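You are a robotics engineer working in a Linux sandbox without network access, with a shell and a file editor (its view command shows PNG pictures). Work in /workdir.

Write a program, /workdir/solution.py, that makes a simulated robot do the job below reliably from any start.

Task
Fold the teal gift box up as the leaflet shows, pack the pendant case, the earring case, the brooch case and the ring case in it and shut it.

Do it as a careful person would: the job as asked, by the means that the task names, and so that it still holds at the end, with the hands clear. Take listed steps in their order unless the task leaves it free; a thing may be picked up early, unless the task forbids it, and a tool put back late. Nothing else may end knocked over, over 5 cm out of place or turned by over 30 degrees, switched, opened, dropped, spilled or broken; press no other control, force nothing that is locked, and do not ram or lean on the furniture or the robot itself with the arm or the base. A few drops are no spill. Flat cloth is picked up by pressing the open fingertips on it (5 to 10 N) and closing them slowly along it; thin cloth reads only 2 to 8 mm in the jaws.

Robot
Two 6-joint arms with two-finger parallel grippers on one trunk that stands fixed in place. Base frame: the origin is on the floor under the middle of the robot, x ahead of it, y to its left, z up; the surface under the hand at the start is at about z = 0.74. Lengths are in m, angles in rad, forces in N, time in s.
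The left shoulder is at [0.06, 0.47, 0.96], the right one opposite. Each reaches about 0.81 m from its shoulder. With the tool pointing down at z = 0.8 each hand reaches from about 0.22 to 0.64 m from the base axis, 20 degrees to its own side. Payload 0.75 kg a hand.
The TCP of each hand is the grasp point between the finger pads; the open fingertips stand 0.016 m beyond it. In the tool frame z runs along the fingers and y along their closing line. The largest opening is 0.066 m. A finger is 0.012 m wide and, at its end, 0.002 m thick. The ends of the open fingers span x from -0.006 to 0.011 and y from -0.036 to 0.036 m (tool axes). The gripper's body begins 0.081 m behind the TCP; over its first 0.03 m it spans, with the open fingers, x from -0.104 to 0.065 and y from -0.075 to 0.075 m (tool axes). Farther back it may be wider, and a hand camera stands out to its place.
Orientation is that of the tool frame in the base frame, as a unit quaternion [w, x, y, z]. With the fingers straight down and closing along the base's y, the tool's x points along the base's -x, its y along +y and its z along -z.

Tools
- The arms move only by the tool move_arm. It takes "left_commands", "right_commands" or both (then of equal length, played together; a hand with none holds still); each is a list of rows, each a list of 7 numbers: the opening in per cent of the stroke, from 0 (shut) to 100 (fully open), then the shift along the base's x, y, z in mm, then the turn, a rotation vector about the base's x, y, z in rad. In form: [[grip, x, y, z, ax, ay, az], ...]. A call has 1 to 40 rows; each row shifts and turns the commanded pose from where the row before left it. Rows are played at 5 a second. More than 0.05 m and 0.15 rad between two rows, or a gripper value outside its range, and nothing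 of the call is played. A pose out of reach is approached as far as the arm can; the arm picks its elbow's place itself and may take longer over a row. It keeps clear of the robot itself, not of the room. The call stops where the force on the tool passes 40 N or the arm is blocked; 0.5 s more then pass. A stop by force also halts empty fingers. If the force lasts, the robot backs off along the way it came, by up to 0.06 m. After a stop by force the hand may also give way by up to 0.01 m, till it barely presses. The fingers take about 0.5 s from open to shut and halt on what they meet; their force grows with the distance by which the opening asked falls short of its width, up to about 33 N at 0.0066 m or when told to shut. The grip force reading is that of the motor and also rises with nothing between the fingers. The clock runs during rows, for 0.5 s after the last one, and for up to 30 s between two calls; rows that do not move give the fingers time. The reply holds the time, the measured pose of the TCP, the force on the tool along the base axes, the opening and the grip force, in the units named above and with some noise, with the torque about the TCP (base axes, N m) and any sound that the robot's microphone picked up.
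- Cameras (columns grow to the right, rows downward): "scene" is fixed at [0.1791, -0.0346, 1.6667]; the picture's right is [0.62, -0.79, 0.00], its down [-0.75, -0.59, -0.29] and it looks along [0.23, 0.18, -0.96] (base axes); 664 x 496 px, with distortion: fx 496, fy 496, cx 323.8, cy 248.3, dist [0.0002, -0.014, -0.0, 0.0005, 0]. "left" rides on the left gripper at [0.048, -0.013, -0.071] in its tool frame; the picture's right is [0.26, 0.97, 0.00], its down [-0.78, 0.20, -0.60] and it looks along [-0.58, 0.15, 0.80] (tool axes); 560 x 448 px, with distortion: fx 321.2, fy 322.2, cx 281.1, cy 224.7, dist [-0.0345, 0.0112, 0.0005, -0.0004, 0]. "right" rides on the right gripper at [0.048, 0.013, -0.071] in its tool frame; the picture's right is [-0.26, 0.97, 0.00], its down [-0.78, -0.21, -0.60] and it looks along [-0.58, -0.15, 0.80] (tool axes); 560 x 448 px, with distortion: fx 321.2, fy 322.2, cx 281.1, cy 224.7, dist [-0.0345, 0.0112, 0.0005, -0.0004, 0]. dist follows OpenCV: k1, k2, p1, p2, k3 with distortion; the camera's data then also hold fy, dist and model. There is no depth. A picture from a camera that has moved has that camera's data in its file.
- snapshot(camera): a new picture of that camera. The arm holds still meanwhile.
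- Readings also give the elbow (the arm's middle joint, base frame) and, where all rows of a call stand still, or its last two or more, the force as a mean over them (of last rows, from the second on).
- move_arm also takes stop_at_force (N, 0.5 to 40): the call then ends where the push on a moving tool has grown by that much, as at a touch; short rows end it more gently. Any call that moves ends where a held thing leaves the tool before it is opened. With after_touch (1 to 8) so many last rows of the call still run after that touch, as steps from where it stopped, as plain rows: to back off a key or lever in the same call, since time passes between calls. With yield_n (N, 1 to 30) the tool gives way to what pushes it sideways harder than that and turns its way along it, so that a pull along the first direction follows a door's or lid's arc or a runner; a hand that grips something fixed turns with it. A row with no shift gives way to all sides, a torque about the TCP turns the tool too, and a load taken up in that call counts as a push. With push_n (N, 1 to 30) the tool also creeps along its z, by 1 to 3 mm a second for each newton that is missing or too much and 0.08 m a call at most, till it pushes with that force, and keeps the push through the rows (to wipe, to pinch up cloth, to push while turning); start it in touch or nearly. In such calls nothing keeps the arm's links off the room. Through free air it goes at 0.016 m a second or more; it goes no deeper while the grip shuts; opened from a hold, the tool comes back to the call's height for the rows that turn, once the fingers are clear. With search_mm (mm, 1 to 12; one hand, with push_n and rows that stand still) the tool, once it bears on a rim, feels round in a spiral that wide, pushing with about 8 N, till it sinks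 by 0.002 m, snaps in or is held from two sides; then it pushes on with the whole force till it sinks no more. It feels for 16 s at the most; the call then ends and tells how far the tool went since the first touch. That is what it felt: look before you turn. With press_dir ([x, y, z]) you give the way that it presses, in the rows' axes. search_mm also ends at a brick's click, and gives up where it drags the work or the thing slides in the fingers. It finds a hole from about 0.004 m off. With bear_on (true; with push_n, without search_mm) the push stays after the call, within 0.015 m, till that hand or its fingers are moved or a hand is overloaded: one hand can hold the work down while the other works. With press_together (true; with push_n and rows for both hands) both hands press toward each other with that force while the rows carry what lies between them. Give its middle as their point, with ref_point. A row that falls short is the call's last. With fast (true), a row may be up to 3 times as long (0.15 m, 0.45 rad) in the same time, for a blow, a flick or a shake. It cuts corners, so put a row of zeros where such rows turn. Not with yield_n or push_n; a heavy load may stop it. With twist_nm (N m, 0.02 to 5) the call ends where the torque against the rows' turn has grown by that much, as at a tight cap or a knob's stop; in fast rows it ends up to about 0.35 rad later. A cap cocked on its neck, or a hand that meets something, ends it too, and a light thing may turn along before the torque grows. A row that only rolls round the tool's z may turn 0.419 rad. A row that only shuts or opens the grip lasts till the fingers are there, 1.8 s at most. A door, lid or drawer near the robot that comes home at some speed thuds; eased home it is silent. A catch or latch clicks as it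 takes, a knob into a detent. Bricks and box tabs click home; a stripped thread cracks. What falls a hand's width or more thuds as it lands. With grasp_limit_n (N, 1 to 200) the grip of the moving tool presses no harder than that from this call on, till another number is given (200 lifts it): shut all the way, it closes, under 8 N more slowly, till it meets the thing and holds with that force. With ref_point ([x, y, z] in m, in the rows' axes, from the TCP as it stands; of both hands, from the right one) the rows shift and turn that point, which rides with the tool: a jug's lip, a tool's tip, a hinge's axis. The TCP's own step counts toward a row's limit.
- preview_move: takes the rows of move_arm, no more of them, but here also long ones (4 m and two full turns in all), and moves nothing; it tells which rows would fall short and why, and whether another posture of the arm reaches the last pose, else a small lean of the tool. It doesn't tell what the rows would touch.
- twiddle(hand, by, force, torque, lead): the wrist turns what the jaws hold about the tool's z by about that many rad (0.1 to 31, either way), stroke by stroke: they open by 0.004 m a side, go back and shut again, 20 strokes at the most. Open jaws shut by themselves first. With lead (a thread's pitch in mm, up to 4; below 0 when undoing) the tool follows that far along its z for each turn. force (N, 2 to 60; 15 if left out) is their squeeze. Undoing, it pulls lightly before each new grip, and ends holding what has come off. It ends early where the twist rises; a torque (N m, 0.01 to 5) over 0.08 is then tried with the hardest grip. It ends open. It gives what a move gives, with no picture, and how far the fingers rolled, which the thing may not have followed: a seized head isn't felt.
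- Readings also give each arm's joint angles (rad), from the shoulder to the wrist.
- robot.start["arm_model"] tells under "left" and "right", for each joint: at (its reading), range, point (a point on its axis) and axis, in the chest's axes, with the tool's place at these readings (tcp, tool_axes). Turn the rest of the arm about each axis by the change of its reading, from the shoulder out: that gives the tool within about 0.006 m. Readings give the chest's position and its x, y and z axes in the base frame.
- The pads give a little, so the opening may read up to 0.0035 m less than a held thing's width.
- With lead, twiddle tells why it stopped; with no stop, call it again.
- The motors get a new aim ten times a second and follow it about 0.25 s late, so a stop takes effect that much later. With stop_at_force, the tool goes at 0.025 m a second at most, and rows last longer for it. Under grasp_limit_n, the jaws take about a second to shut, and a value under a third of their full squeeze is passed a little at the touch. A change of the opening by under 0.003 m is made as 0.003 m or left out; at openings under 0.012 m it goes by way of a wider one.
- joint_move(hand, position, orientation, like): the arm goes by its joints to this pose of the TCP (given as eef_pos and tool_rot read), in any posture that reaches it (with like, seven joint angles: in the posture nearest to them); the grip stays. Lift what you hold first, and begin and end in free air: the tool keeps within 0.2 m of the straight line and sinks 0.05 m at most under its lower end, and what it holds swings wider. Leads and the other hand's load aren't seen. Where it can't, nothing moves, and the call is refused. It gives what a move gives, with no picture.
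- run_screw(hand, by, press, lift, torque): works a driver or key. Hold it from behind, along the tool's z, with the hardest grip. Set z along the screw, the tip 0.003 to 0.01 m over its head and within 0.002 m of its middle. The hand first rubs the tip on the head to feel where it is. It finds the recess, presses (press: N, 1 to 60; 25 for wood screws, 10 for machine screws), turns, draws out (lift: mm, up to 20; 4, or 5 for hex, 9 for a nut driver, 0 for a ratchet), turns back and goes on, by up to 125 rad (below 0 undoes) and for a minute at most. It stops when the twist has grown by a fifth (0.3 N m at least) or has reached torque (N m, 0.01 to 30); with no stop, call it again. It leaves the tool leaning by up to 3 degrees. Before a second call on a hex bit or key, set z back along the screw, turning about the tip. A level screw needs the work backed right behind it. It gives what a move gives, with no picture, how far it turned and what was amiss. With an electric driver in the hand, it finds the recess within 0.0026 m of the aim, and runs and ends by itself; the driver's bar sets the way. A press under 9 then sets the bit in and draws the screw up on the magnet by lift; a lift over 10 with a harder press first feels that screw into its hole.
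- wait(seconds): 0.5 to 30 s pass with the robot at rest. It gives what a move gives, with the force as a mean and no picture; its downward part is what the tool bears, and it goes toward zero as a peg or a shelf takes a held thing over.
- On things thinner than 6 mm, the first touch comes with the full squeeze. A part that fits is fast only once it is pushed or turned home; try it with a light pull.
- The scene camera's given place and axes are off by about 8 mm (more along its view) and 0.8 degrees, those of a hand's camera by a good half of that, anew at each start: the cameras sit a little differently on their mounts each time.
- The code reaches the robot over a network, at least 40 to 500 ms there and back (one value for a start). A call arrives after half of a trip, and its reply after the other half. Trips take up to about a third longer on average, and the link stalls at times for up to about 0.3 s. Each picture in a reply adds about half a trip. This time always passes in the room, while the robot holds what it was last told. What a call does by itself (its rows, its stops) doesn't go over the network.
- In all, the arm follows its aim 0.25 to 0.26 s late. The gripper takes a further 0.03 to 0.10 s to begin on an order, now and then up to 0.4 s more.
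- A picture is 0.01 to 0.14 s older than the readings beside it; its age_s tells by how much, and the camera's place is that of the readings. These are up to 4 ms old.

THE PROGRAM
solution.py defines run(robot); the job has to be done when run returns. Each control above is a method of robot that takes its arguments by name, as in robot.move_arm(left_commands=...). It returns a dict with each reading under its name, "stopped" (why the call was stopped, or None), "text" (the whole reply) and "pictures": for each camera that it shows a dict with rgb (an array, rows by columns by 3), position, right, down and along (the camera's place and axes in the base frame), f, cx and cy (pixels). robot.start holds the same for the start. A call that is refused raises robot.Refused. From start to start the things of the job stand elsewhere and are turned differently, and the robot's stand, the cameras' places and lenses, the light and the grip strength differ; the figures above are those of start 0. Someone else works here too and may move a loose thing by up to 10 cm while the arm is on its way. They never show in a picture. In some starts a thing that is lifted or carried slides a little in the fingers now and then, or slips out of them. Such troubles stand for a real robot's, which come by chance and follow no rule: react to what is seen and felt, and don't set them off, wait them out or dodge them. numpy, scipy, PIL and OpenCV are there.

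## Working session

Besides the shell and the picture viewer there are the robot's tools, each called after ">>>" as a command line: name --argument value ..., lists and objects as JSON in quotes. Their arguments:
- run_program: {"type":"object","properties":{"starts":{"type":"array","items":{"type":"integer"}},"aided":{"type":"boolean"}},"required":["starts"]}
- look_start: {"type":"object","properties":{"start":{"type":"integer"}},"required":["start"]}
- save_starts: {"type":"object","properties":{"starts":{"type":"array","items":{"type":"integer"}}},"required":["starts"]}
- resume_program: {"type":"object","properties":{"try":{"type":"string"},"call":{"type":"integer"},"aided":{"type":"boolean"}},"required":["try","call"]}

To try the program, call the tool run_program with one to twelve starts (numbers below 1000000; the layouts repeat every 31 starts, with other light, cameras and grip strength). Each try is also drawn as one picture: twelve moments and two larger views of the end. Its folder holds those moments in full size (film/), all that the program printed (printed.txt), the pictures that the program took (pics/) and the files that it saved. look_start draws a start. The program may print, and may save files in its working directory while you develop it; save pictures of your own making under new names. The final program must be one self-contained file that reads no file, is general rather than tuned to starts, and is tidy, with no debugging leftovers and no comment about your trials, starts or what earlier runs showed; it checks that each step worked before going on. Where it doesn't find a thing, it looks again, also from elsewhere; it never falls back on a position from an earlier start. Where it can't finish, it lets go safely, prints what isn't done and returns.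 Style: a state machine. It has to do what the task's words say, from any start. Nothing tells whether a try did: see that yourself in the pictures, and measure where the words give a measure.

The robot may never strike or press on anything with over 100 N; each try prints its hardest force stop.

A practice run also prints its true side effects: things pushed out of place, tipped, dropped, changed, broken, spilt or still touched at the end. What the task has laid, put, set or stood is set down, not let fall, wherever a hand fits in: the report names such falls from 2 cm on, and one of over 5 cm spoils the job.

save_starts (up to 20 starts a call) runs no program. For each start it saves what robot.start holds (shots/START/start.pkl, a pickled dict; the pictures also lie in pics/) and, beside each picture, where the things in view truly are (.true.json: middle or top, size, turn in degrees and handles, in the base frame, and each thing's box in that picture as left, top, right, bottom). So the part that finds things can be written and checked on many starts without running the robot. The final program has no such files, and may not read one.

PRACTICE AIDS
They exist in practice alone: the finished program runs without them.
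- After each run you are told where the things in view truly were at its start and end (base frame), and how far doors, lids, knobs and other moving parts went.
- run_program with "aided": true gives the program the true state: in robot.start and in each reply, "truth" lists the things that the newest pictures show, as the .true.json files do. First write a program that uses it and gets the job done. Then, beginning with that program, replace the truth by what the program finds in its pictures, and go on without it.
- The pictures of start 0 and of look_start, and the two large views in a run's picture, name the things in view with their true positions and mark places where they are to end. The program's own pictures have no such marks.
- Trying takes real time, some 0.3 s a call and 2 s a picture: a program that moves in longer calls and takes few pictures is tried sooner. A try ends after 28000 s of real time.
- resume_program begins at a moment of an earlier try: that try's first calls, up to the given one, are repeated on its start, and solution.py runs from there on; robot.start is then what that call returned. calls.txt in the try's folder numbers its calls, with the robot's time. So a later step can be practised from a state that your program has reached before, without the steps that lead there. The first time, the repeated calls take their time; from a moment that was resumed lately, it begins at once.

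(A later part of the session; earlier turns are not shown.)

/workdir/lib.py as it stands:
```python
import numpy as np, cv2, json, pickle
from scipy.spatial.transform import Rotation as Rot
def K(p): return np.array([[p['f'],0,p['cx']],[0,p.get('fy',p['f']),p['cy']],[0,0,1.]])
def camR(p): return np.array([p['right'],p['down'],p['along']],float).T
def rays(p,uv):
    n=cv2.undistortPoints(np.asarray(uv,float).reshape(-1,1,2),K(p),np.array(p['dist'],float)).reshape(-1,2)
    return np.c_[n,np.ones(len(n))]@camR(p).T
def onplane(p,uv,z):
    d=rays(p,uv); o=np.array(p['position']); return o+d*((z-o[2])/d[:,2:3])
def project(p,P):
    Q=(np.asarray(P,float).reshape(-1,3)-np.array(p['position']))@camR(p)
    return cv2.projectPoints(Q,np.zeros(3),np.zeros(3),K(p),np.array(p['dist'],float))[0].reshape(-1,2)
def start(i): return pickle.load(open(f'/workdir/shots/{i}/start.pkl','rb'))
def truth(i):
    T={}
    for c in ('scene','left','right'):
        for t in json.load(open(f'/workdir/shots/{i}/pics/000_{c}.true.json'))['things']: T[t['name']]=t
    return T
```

View /workdir/runs/087_start70/film.png

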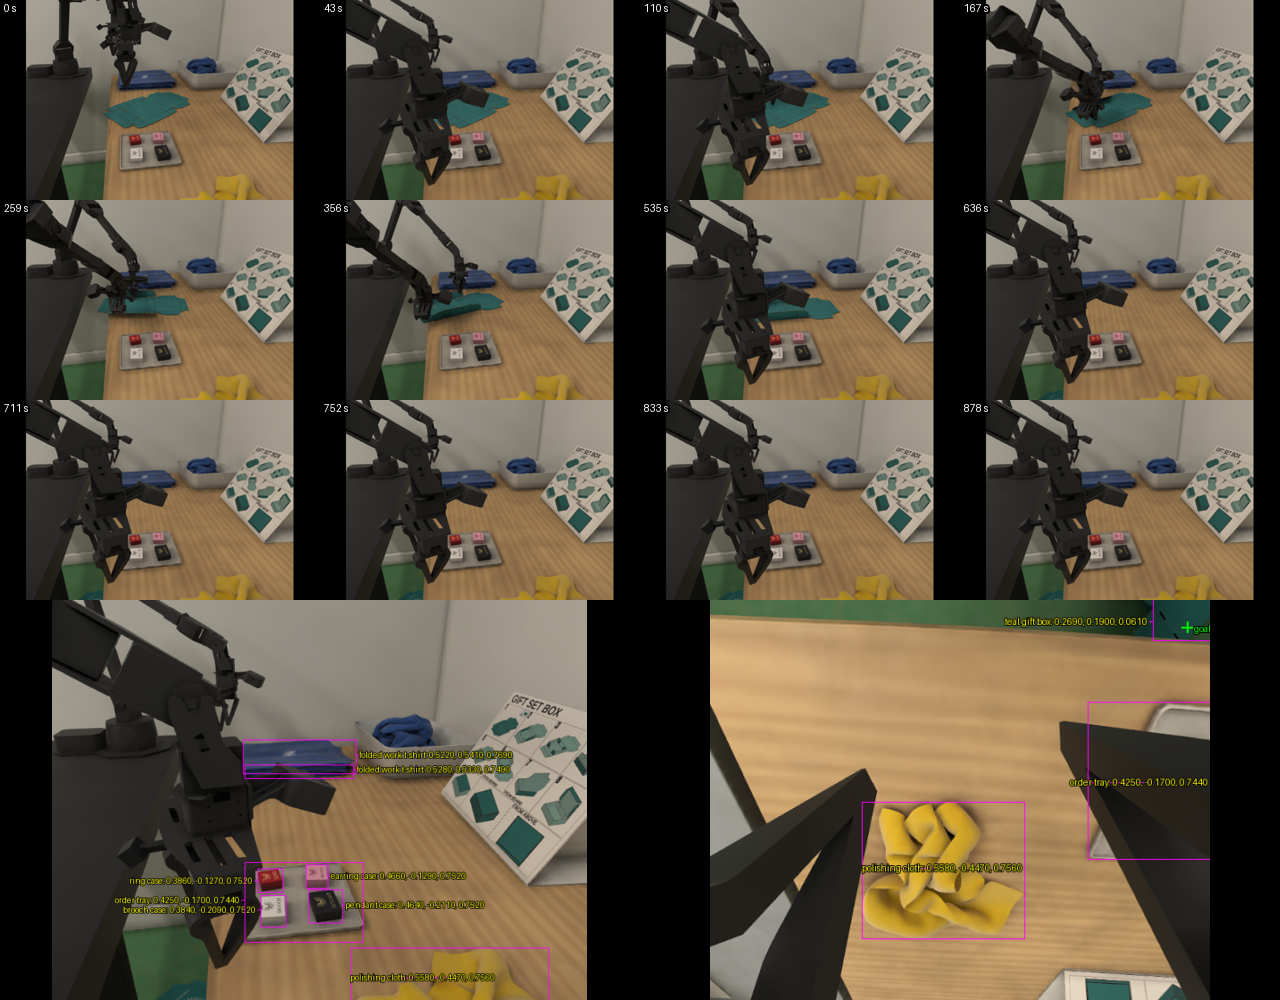

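```bash
cd /workdir; grep -n "==\|PLAN\|TROUBLE\|END" runs/087_start59/log.txt | cut -c1-210 | tail -n 60; ls shots | head -n 50 | tr '\n' ' '; cat ck.py pp.py
```

```text
181:299 PLAN 0s crease the inner wall left 0.25 [-0.03, 0.0, -1.0] []  
191:316 == choose t=710 cpu=59 wall=06:41:28
192:316 PLAN 7s fold the inner wall down right 0.03 [-0.045, 0.559, 0.0, -1.0] [([-93, 4, 41], [0.0, 0.0, 0.0, 1.0]), ([-71, -58, 62], [0.785, -2.356, 3.142])] 7 [405.5  82.1 -64.8]
194:318 PLAN 7s fold the inner wall down right 0.03 [-0.045, 0.559, 0.0, -1.0] [([-93, 4, 41], [0.0, 0.0, 0.0, 1.0]), ([-71, -58, 62], [0.785, -2.356, 3.142])] 7 [405.5  82.1 -64.8]
200:327 == choose t=749 cpu=75 wall=06:42:36
201:327 PLAN 2s fold the inner wall down right 0.14 [-0.045, 0.559, 0.0, -1.0] [([-93, 4, 41], [0.0, 0.0, 0.0, 1.0]), ([-71, -58, 62], [0.785, -2.356, 3.142])]  
226:372 == choose t=824 cpu=78 wall=06:44:06
227:372 PLAN 0s lift the left wing left 0.09 [-0.015, 0.0, -1.0] []  
245:397 == choose t=871 cpu=79 wall=06:44:49
246:397 PLAN 17s lift the flap left 0.34 [0.0, 0.0, 1.0] [] 2 [372.8 126.4 -42.9]
248:399 PLAN 16s lift the flap left 0.34 [0.0, 0.0, 1.0] [] 2 [372.3 126.4 -43.1]
254:408 == choose t=922 cpu=114 wall=06:47:10
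255:408 PLAN 2s lift the right wing left 0.11 [0.015, 0.0, 1.0] []  
271:428 == choose t=963 cpu=117 wall=06:47:58
272:428 PLAN 3s lift the flap left 0.40 [0.0, 0.0, 1.0] []  
288:448 == choose t=1003 cpu=121 wall=06:48:58
289:448 PLAN 25s fold the left wing up left 0.18 [2.845, 0.0, 0.559, 0.0, 1.0] [([56, 142, 16], [0.75, 5.76, 4.712])] 4 [303.6 115.3 -82.6]
291:450 PLAN 27s fold the left wing up left 0.18 [2.845, 0.0, 0.559, 0.0, 1.0] [([56, 142, 16], [0.75, 5.76, 4.712])] 4 [303.8 115.  -82.5]
297:460 == choose t=1075 cpu=174 wall=06:51:08
298:460 PLAN 1s fold the left wing up left 0.24 [2.845, 0.0, 0.559, 0.0, 1.0] [([56, 142, 16], [0.75, 5.76, 4.712])]  
306:482 == choose t=1124 cpu=176 wall=06:51:57
307:482 PLAN 1s fold the right wing up right 0.14 [2.845, 0.015, 0.559, 0.262, 1.0] [([-54, 180, 19], [0.0, 0.0, 3.142])]  
316:504 == choose t=1175 cpu=179 wall=06:52:56
317:504 PLAN 10s fold the flap up right 0.19 [1.955, 0.015, 0.559, 0.0, -1.0] [([-30, 116, 19], [0.0, 0.0, 4.712])] 11 [ 352.2  222.4 -172.2]
319:506 PLAN 9s fold the flap up right 0.19 [1.955, 0.015, 0.559, 0.0, -1.0] [([-30, 116, 19], [0.0, 0.0, 4.712])] 11 [ 352.2  207.4 -172.2]
325:515 == choose t=1219 cpu=199 wall=06:54:16
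326:515 PLAN 1s fold the flap up right 0.38 [1.955, 0.015, 0.559, 0.0, -1.0] [([-30, 116, 19], [0.0, 0.0, 4.712])]  
334:534 == choose t=1260 cpu=201 wall=06:55:05
335:534 PLAN 4s raise the back wall left 0.20 [0.17, 0.0, 0.5, -1.0] [([87, -8, 44], [0.0, 0.0, 0.733, -1.0])] 10 [325.4 116.8 -73.5]
337:536 PLAN 4s raise the back wall left 0.20 [0.17, 0.0, 0.5, -1.0] [([87, -8, 44], [0.0, 0.0, 0.733, -1.0])] 10 [325.4 117.  -73.6]
343:545 == choose t=1291 cpu=210 wall=06:55:51
344:545 PLAN 1s raise the back wall left 0.38 [0.17, 0.0, 0.5, -1.0] [([87, -8, 44], [0.0, 0.0, 0.733, -1.0])]  
357:572 == choose t=1344 cpu=214 wall=06:57:00
363:574 PLAN 0s pack the pendant case right 0.14 [] []  
373:595 == choose t=1380 cpu=215 wall=06:57:36
378:597 PLAN 0s pack the earring case right -0.12 [] [] 2 [298.2  94.9 -94.1]
380:598 PLAN 0s pack the earring case right -0.12 [] [] 2 [298.2  94.8 -94.1]
386:607 == choose t=1401 cpu=218 wall=06:58:00
391:609 PLAN 0s pack the earring case right -0.07 [] []  
403:633 == choose t=1440 cpu=219 wall=06:58:44
407:635 PLAN 0s pack the brooch case right 0.25 [] []  
419:659 == choose t=1481 cpu=221 wall=06:59:28
422:661 PLAN 1s pack the ring case right 0.21 [] [] 5 [335.5  23.  -52.3]
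424:662 PLAN 1s pack the ring case right 0.21 [] [] 5 [335.5  23.  -52.3]
430:671 == choose t=1504 cpu=223 wall=06:59:54
433:673 PLAN 0s pack the ring case right 0.35 [] []  
449:698 == choose t=1542 cpu=224 wall=07:00:37
454:705 TROUBLE no hand finds a way to pack the pendant case
458:715 == choose t=1583 cpu=226 wall=07:01:15
463:722 TROUBLE no hand finds a way to pack the pendant case
467:732 == choose t=1624 cpu=228 wall=07:01:51
471:736 TROUBLE no hand finds a way to pack the pendant case
475:746 == choose t=1652 cpu=229 wall=07:02:15
479:750 TROUBLE no hand finds a way to pack the pendant case
483:760 == choose t=1680 cpu=230 wall=07:02:41
488:767 PLAN 0s shut the lid left 0.09 [0.0, 0.489, -0.262, 1.0] [([-2, -58, 54], [0.0, 0.663, 0.524, 1.0])]  
513:811 TROUBLE the box is not to be seen
520:831 TROUBLE the box is not to be seen
527:848 TROUBLE the box is not to be seen
535:END 869 {} ['no hand finds a way to pack the pendant case', 'no hand finds a way to pack the pendant case', 'no hand finds a way to pack the pendant case', 'no hand finds a way to pack the pendant case', 't
0 1 10 11 12 13 14 15 16 17 18 19 2 20 21 22 23 24 25 26 27 28 29 3 30 4 5 6 7 8 9 import sys, pickle, numpy as np, cv2, time
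G={}; exec(compile(open('/workdir/solution.py').read(),'solution.py','exec'), G); globals().update(G)
import lib
class R0:
    def __init__(s): s.start = lib.start(0); s.n = 0; s.truth = {}; s.Refused = RuntimeError
def load(path):
    job = Job(R0()); G['restore'](job, '/workdir/runs/' + path if not path.startswith('/') else path); G['JOB'][:] = [job]; return job
def drawmap(job, places=None, extra=()):
    rig = job.rig; room = rig.room; k = 3
    im = np.full(room.SHAPE + (3,), 255, np.uint8); im[~room.bare.reshape(room.SHAPE)] = 200
    im[room.distances < 0] = (120, 120, 120); im[room.heights > 0.1] //= 2
    im = cv2.resize(im, None, fx=k, fy=k, interpolation=cv2.INTER_NEAREST)
    def px(p): q = (np.asarray(p)[..., :2] - room.CORNER) / room.CELL * k; return np.round(q[..., ::-1]).astype(np.int32)
    def box(B, col):
        fr = panel_frames(B, rig.belief.angles())
        for s in SOLIDS: cv2.polylines(im, [px(carry(fr[s.panel], s.vertices[:len(s.corners)]))], True, col, 1)
    if places is not None:
        for b in places.boxes: cv2.circle(im, tuple(px(b[:3, 3]).tolist()), 2, (0, 160, 255), -1)
    box(rig.belief.box(), (128, 128, 0))
    for B in extra: box(B, (0, 0, 255))
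    for n, p in room.cases.items(): cv2.circle(im, tuple(px(p).tolist()), 8, (0, 0, 200), 1)
    cv2.line(im, tuple(px(np.array([BODY_X, -1])).tolist()), tuple(px(np.array([BODY_X, 1])).tolist()), (255, 0, 0), 1)
    return im[::-1, ::-1][90:-60, 90:-270]
from ck import *
import glob, json, os
from PIL import Image
def pictures_of(run):
    d='/workdir/runs/'+run; C=pickle.load(open(d+'/calls.pkl','rb')); fs=sorted(f for f in glob.glob(d+'/pics/*.png') if '/000_' not in f)
    r=R0(); rig=Rig(r); out={}; k=0; T={}
    def mk(f,cam):
        data=json.load(open(f[:-4]+'.json')); data['rgb']=np.array(Image.open(f).convert('RGB'))
        return Picture(cam,data,J,W)
    first=True
    for n,name,kw,rep in C:
        if name!='snapshot' and 'left_eef_pos' in rep:
            rig.read(rep)
        if name=='snapshot':
            J={s:h.q for s,h in rig.hands.items()}; W={s:h.width for s,h in rig.hands.items()}
            t=rep.get('truth'); t=t['things'] if isinstance(t,dict) else t or []
            T={**T,**{x['name']:x for x in t}}
            assert kw['camera'] in fs[k], (n,fs[k])
            out[n]=(lambda f=fs[k],cam=kw['camera'],J=J,W=W: Picture(cam,{**json.load(open(f[:-4]+'.json')),'rgb':np.array(Image.open(f).convert('RGB'))},J,W), kw['camera'], T); k+=1
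    # start pictures: joints from the camera's place
    starts=[]
    for cam in ('left','right','scene'):
        data=json.load(open(d+'/pics/000_%s.json'%cam)); data['rgb']=np.array(Image.open(d+'/pics/000_%s.png'%cam).convert('RGB')); starts.append((cam,data))
    s0=lib.start(0); J={}
    for cam,data in starts[:2]:
        r0=Rig(R0()); p0=r0.picture(cam,s0); mount=inverse(Chain(cam).pose(r0.hands[cam].q))@p0.given
        given=Picture(cam,data,{},{}).given; J[cam]=Chain(cam).joints(given@inverse(mount))
    return [Picture(c,dt,J,{'left':.066,'right':.066}) for c,dt in starts], out, C
def first_look(starts):
    B=Belief()
    for p in starts[:2]: B.fit_tips(p)
    B.guess('place',find_blank(B,starts),[0.02,0.02,0.06]); [B.fit_box(p) for p in starts]
    return B
THE=G['THEIRS']
def true_belief(B0,T):
    B=Belief(); B.restore(B0.state()); b=T['teal gift box']
    B.guess('place',[b['centre'][0],b['centre'][1],b['yaw']*DEG],[1e-5,1e-5,1e-5])
    for k in CREASES:
        t=T.get('teal gift box '+THE.get(k,k))
        B.guess(k,t['now']*DEG if t else 0,0.3*DEG if t else 5*DEG)
    return B
def free_fit(B0,p,T):
    B=true_belief(B0,T); c=B.cov
    for name in ('left','right','left camera','right camera','scene camera'):
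        B.guess(name,B[name],1e-6)
    B.JITTER=np.array([0.008]*3+[0.03]*3); B.guess('jitter',0,B.JITTER)
    ok=B.fit_box(p)
    if not ok: return None
    i=B.part['jitter']; return B.camera(p), B.cov[np.ix_(i,i)], B['jitter'].copy(), B.quality
```

```bash
cd /workdir; sed -n '446,535p' runs/087_start59/log.txt | cut -c1-220
```

```text
696  case r pend 0.52 [336.5 -18.9 125. ] ([0.333, -0.017, 0.751], 123.0, 0)
698  look r ok 60/61 B 341 21 y-51.2   | T 338 23 741 y-51 t0  
698  case r pend 0.74 [334.9 -19.6 120.1] ([0.333, -0.017, 0.751], 123.0, 0)
698 == choose t=1542 cpu=224 wall=07:00:37
700  look s ok 273/314 B 341 21 y-51.3   | T 338 23 741 y-51 t0  
700  case s pend 0.10 [255.7  98.1  44.4] ([0.333, -0.017, 0.751], 123.0, 0)
702  case r pend 0.75 [ 277.9 -106.5   77. ] ([0.333, -0.017, 0.751], 123.0, 0)
705  case l pend 0.73 [334.7 -20.8 121.5] ([0.333, -0.017, 0.751], 123.0, 0)
705 TROUBLE no hand finds a way to pack the pendant case
708   grip 200 l [  8  95 141] miss [-0.2  0.6 -0.4] F [ 2  0 -1] w 66.0 | T 338 23 741 y-51 t0 
713  look s ok 268/316 B 340 23 y-51.4   | T 338 23 741 y-51 t0  
715  look r ok 138/169 B 340 22 y-51.4   | T 338 23 741 y-51 t0  
715 == choose t=1583 cpu=226 wall=07:01:15
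717  look s ok 268/316 B 340 22 y-51.4   | T 338 23 741 y-51 t0  
717  case s pend 0.09 [257.1 -44.   -0.9] ([0.333, -0.017, 0.751], 123.0, 0)
719  case r pend 0.75 [ 278.1 -107.1   77.3] ([0.333, -0.017, 0.751], 123.0, 0)
722  case l pend 0.70 [334.7 -20.7 123.4] ([0.333, -0.017, 0.751], 123.0, 0)
722 TROUBLE no hand finds a way to pack the pendant case
725   grip 200 l [ 10  93 140] miss [-0.5  0.2 -0.4] F [-1  0 -1] w 66.0 | T 338 23 741 y-51 t0 
730  look s ok 267/315 B 340 23 y-51.3   | T 338 23 741 y-51 t0  
732  look r ok 138/171 B 340 22 y-51.3   | T 338 23 741 y-51 t0  
732 == choose t=1624 cpu=228 wall=07:01:51
734  look s ok 268/315 B 340 22 y-51.4   | T 338 23 741 y-51 t0  
734  case s pend 0.21 [366.3 -21.  158.2] ([0.333, -0.017, 0.751], 123.0, 0)
736  case r pend 0.72 [337.4 -23.6 120.3] ([0.333, -0.017, 0.751], 123.0, 0)
736 TROUBLE no hand finds a way to pack the pendant case
739   grip 200 r [157 -28 140] miss [0.2 0.2 0.1] F [0 2 0] w 66.0 | T 338 23 741 y-51 t0 
744  look s ok 266/315 B 340 23 y-51.3   | T 338 23 741 y-51 t0  
746  look r ok 141/173 B 340 22 y-51.3   | T 338 23 741 y-51 t0  
746 == choose t=1652 cpu=229 wall=07:02:15
748  look s ok 268/316 B 340 22 y-51.4   | T 338 23 741 y-51 t0  
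748  case s pend 0.00 None ([0.333, -0.017, 0.751], 123.0, 0)
750  case r pend 0.69 [336.9 -23.7 120.5] ([0.333, -0.017, 0.751], 123.0, 0)
750 TROUBLE no hand finds a way to pack the pendant case
753   grip 200 r [158 -27 140] miss [0.3 0.3 0.2] F [1 2 0] w 66.0 | T 338 23 741 y-51 t0 
758  look s ok 267/315 B 340 23 y-51.3   | T 338 23 741 y-51 t0  
760  look r ok 147/176 B 340 22 y-51.3   | T 338 23 741 y-51 t0  
760 == choose t=1680 cpu=230 wall=07:02:41
762  look s ok 269/316 B 340 22 y-51.4   | T 338 23 741 y-51 t0  
762  case s pend 0.24 [344.4 -18.7  84.5] ([0.333, -0.017, 0.751], 123.0, 0)
764  case r pend 0.73 [ 277.7 -110.4   77. ] ([0.333, -0.017, 0.751], 123.0, 0)
767  case l pend 0.71 [339.4 -17.2 119.6] ([0.333, -0.017, 0.751], 123.0, 0)
767 PLAN 0s shut the lid left 0.09 [0.0, 0.489, -0.262, 1.0] [([-2, -58, 54], [0.0, 0.663, 0.524, 1.0])]  
770  look r ok 103/114 B 340 22 y-51.4   | T 338 23 741 y-51 t0 bk 29 lid -0 flap 59? Lw 96? Rw 101? 
777   f [-1, 29, 58] r [-12 -50  43] miss [ 0.9  1.1 -1.6] F [ 2 -5 20] w 0.0 | T 338 23 741 y-51 t0 bk 29 lid -0 flap 59? Lw 96? Rw 101?
779   f [50, 90, 58] l [ 3 64 79] miss [ 3.3 14.5 10.7] F [-6 12 20] w 63.0 | T 338 24 741 y-51 t0 bk 91 lid 32 flap 59? Lw 96 Rw 101
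780   f r [-11 -88  80] miss [2.6 2.8 0.6] F [-1  5 -3] w 0.0 | T 333 21 741 y-49 t0 bk 91 lid 48 flap 13 Lw 96? Rw 101
781   f [66, 90, 58] l [ 0 38 52] miss [ 0.2 -2.7 -1.8] F [2 0 4] w 63.4 | T 333 21 741 y-49 t0 bk 91 lid 65 flap 13 Lw 96? Rw 101
782  look r ok 38/38 B 334 21 y-49.7   | T 333 21 741 y-49 t0 bk 91 lid 65 flap 13 Lw 96? Rw 101 OFF [('flap', 58, '13')]
783   f r [  0 -75  75] miss [-0.3 -5.4 -5.5] F [  3 -13   2] w 0.0 | T 333 21 742 y-50 t0 bk 84 lid 73 flap 25 Lw 96? Rw 101
784   both r [  0 -73  68] miss [-0.  -6.5 -8.5] F [  4 -14   2] w 0.0 | T 334 22 742 y-50 t0 bk 84 lid 73 flap 39 Lw 96? Rw 101
785   both r [  0 -71  62] miss [  0.4  -5.9 -10.1] F [  4 -14   1] w 0.0 | T 334 22 741 y-49 t0 bk 84 lid 73 flap 48 Lw 96? Rw 101
786   both r [  1 -65  64] miss [ 0.6 -2.4 -4.4] F [ 1 -9  2] w 0.0 | T 335 22 741 y-49 t0 bk 84 lid 70 flap 61 Lw 96? Rw 101
787   both r [  1 -62  61] miss [ 0.9 -1.3 -4. ] F [  0 -11   1] w 0.0 | T 335 22 741 y-49 t0 bk 83 lid 70 flap 70 Lw 96? Rw 101
788   both r [  2 -58  59] miss [ 1.9 -0.5 -3.4] F [  0 -11   2] w 0.0 | T 335 21 741 y-49 t0 bk 83 lid 69 flap 79 Lw 96? Rw 101
789   both r [  3 -55  58] miss [ 2.5  0.3 -2.8] F [  1 -10   1] w 0.0 | T 335 21 741 y-48 t0 bk 84 lid 68 flap 87 Lw 96? Rw 101
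790   both r [  4 -54  47] miss [ 4.5  3.6 -0.5] F [-1 -2  1] w 0.0 | T 333 20 741 y-46 t0 bk 90 lid 66 flap 102 Lw 96? Rw 101
791   both r [  5 -55  44] miss [ 4.6  1.9 -3.6] F [ 1 -1  0] w 0.0 | T 333 20 741 y-46 t0 bk 91 lid 66 flap 102 Lw 96? Rw 101
792   both r [  5 -55  44] miss [ 4.8  1.8 -3.7] F [ 0 -2  1] w 0.0 | T 333 20 741 y-46 t0 bk 91 lid 66 flap 102 Lw 96? Rw 101
793   both r [  5 -56  44] miss [ 4.8  1.8 -3.7] F [ 1 -2  2] w 0.0 | T 333 19 741 y-46 t0 bk 91 lid 66 flap 102 Lw 96? Rw 101
794   both r [  6 -70  48] miss [ 6.1  1.2 -3. ] F [ 2  2 -4] w 0.0 | T 331 17 741 y-46 t0 bk 84 lid 76 flap 72 Lw 96? Rw 101
795   f r [   3 -107   81] miss [ 3.2  0.6 -1.6] F [-1  4 -3] w 0.0 | T 332 20 741 y-46 t0 bk 85 lid 81 flap 43 Lw 96 Rw 100
801  look l FAIL 43/73 B 334 21 y-49.7 lid 93 bk 88 flap 87 ['lid 51(8,16) bk 96(59,2) flap 0(3,26)', 'lid 33(1,15) bk 90(34,0) flap 0(0,0)', 'lid 33(1,15) bk 90(34,0) flap 0(0,0)'] | T 277 6 737 y-32 t21 bk 60 lid 61 fl
804  look r FAIL 92/190 B 334 21 y-49.7 lid 93 bk 88 flap 87 ['lid 126(0,0) bk 90(3,0) flap 72(0,0)', 'lid 90(1,0) bk 90(7,0) flap 3(3,3)', 'lid 69(1,1) bk 90(5,0) flap 90(0,0)'] | T 277 5 736 y-32 t23 bk 58 lid 57 flap 
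806  look l FAIL 45/97 B 334 21 y-49.7 lid 93 bk 88 flap 87 ['lid 81(3,1) bk 90(9,0) flap 0(8,18)', 'lid 63(1,1) bk 93(4,0) flap 0(0,0)', 'lid 63(1,1) bk 93(4,0) flap 0(0,0)'] | T 277 5 736 y-32 t23 bk 58 lid 57 flap 25 
809  look r FAIL 23/77 B 334 21 y-49.7 lid 93 bk 88 flap 87 ['lid 84(0,0) bk 96(24,5) flap 72(0,0)', 'lid 72(1,1) bk 36(3,28) flap 90(0,0)', 'lid 84(0,0) bk 84(5,0) flap 12(0,2)'] | T 277 5 736 y-32 t25 bk 56 lid 55 flap
811  look s FAIL 95/393 B 334 21 y-49.7 lid 93 bk 88 flap 87 ['lid 117(1,3) bk 90(6,0) flap 75(0,1)', 'lid 129(1,1) bk 18(1,8) flap 69(1,1)', 'lid 129(1,1) bk 18(1,8) flap 69(1,1)'] | T 277 5 736 y-32 t25 bk 56 lid 55 fl
811 TROUBLE the box is not to be seen
819  look s FAIL 55/171 B 334 21 y-49.7   | T 277 5 736 y-32 t25 bk 56 lid 55 flap 25 Lw 97 Rw 100? OFF [('bk', 88, '56'), ('lid', 93, '55'), ('flap', 87, '25')]
821  look l FAIL 38/129 B 334 21 y-49.7 lid 93 bk 88 flap 87 ['lid 60(6,13) bk 96(57,10) flap 12(3,49)', 'lid 0(1,2) bk 90(4,0) flap 75(0,0)', 'lid 0(1,2) bk 90(4,0) flap 75(0,0)'] | T 277 5 736 y-32 t25 bk 56 lid 55 fla
824  look r FAIL 38/134 B 334 21 y-49.7 lid 93 bk 88 flap 87 ['lid 72(0,0) bk 72(2,3) flap 3(1,1)', 'lid 54(0,1) bk 90(2,0) flap 90(0,0)', 'lid 54(0,1) bk 90(2,0) flap 90(0,0)'] | T 277 5 736 y-33 t25 bk 56 lid 55 flap 2
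826  look l FAIL 39/119 B 334 21 y-49.7 lid 93 bk 88 flap 87 ['lid 81(3,1) bk 96(13,0) flap 0(8,18)', 'lid 63(1,2) bk 96(5,0) flap 0(0,0)', 'lid 63(1,2) bk 96(5,0) flap 0(0,0)'] | T 277 5 735 y-33 t25 bk 56 lid 55 flap 2
829  look r FAIL 68/100 B 334 21 y-49.7 lid 93 bk 88 flap 87 ['lid 135(0,0) bk 96(25,7) flap 72(0,0)', 'lid 78(0,1) bk 54(3,13) flap 24(0,0)', 'lid 81(0,0) bk 57(6,12) flap 126(0,1)'] | T 276 5 735 y-33 t25 bk 55 lid 55 
831  look s FAIL 113/293 B 334 21 y-49.7 lid 93 bk 88 flap 87 ['lid 117(1,3) bk 90(6,0) flap 72(0,1)', 'lid 129(1,3) bk 15(2,10) flap 69(0,1)', 'lid 129(1,3) bk 15(2,10) flap 69(0,1)'] | T 276 5 735 y-33 t25 bk 55 lid 55
831 TROUBLE the box is not to be seen
836  look s FAIL 83/208 B 334 21 y-49.7   | T 276 4 735 y-33 t25 bk 55 lid 55 flap 25 Lw 97 Rw 100? OFF [('bk', 88, '55'), ('lid', 93, '55'), ('flap', 87, '25')]
838  look l FAIL 28/103 B 334 21 y-49.7 lid 93 bk 88 flap 87 ['lid 60(6,12) bk 96(46,11) flap 18(1,43)', 'lid 18(3,5) bk 72(15,15) flap 99(1,0)', 'lid 18(3,5) bk 72(15,15) flap 99(1,0)'] | T 276 4 735 y-33 t25 bk 55 lid 
841  look r FAIL 39/130 B 334 21 y-49.7 lid 93 bk 88 flap 87 ['lid 48(0,0) bk 90(2,0) flap 33(0,1)', 'lid 54(0,0) bk 90(1,0) flap 90(0,0)', 'lid 54(0,0) bk 90(1,0) flap 90(0,0)'] | T 276 4 735 y-33 t25 bk 55 lid 55 flap 
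843  look l FAIL 43/95 B 334 21 y-49.7 lid 93 bk 88 flap 87 ['lid 84(3,0) bk 90(13,0) flap 0(8,20)', 'lid 72(1,1) bk 90(2,0) flap 0(0,0)', 'lid 72(1,1) bk 90(2,0) flap 0(0,0)'] | T 276 4 735 y-33 t25 bk 55 lid 55 flap 25
846  look r FAIL 24/80 B 334 21 y-49.7 lid 93 bk 88 flap 87 ['lid 135(0,0) bk 96(25,7) flap 72(0,0)', 'lid 99(0,0) bk 54(4,24) flap 36(0,0)', 'lid 78(1,1) bk 88(7,0) flap 24(0,1)'] | T 276 4 735 y-33 t25 bk 55 lid 54 fla
848  look s FAIL 79/228 B 334 21 y-49.7 lid 93 bk 88 flap 87 ['lid 117(0,3) bk 90(7,0) flap 72(0,2)', 'lid 78(4,3) bk 72(16,12) flap 117(0,2)', 'lid 78(4,3) bk 72(16,12) flap 117(0,2)'] | T 276 4 735 y-33 t25 bk 55 lid 5
848 TROUBLE the box is not to be seen
853  look s FAIL 84/239 B 334 21 y-49.7   | T 276 4 735 y-33 t25 bk 55 lid 54 flap 25 Lw 97 Rw 100? OFF [('bk', 88, '55'), ('lid', 93, '54'), ('flap', 87, '25')]
855  look l FAIL 36/120 B 334 21 y-49.7 lid 93 bk 88 flap 87 ['lid 60(6,12) bk 96(47,10) flap 9(2,47)', 'lid 0(1,2) bk 90(3,0) flap 90(1,0)', 'lid 0(1,2) bk 90(3,0) flap 90(1,0)'] | T 276 4 735 y-33 t25 bk 55 lid 54 flap
858  look r FAIL 46/135 B 334 21 y-49.7 lid 93 bk 88 flap 87 ['lid 90(0,0) bk 88(1,0) flap 87(0,0)', 'lid 90(0,0) bk 54(1,8) flap 90(0,0)', 'lid 90(0,0) bk 54(1,8) flap 90(0,0)'] | T 276 4 735 y-33 t25 bk 54 lid 54 flap 
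860  look l FAIL 43/98 B 334 21 y-49.7 lid 93 bk 88 flap 87 ['lid 87(3,0) bk 90(11,0) flap 0(10,18)', 'lid 51(1,2) bk 90(3,0) flap 0(0,0)', 'lid 51(1,2) bk 90(3,0) flap 0(0,0)'] | T 276 4 735 y-33 t25 bk 54 lid 54 flap 2
863  look r FAIL 24/77 B 334 21 y-49.7 lid 93 bk 88 flap 87 ['lid 135(0,0) bk 96(22,5) flap 72(0,0)', 'lid 96(1,0) bk 33(2,34) flap 84(0,0)', 'lid 81(1,0) bk 87(3,0) flap 0(0,1)'] | T 276 4 735 y-33 t25 bk 54 lid 54 flap
865  look s FAIL 76/229 B 334 21 y-49.7 lid 93 bk 88 flap 87 ['lid 117(0,3) bk 90(7,0) flap 72(0,2)', 'lid 78(4,3) bk 72(13,10) flap 111(0,2)', 'lid 78(4,3) bk 72(13,10) flap 111(0,2)'] | T 275 4 735 y-33 t25 bk 54 lid 5
865 GIVE UP the box is not to be seen
END 869 {} ['no hand finds a way to pack the pendant case', 'no hand finds a way to pack the pendant case', 'no hand finds a way to pack the pendant case', 'no hand finds a way to pack the pendant case', 'the box is not 
```

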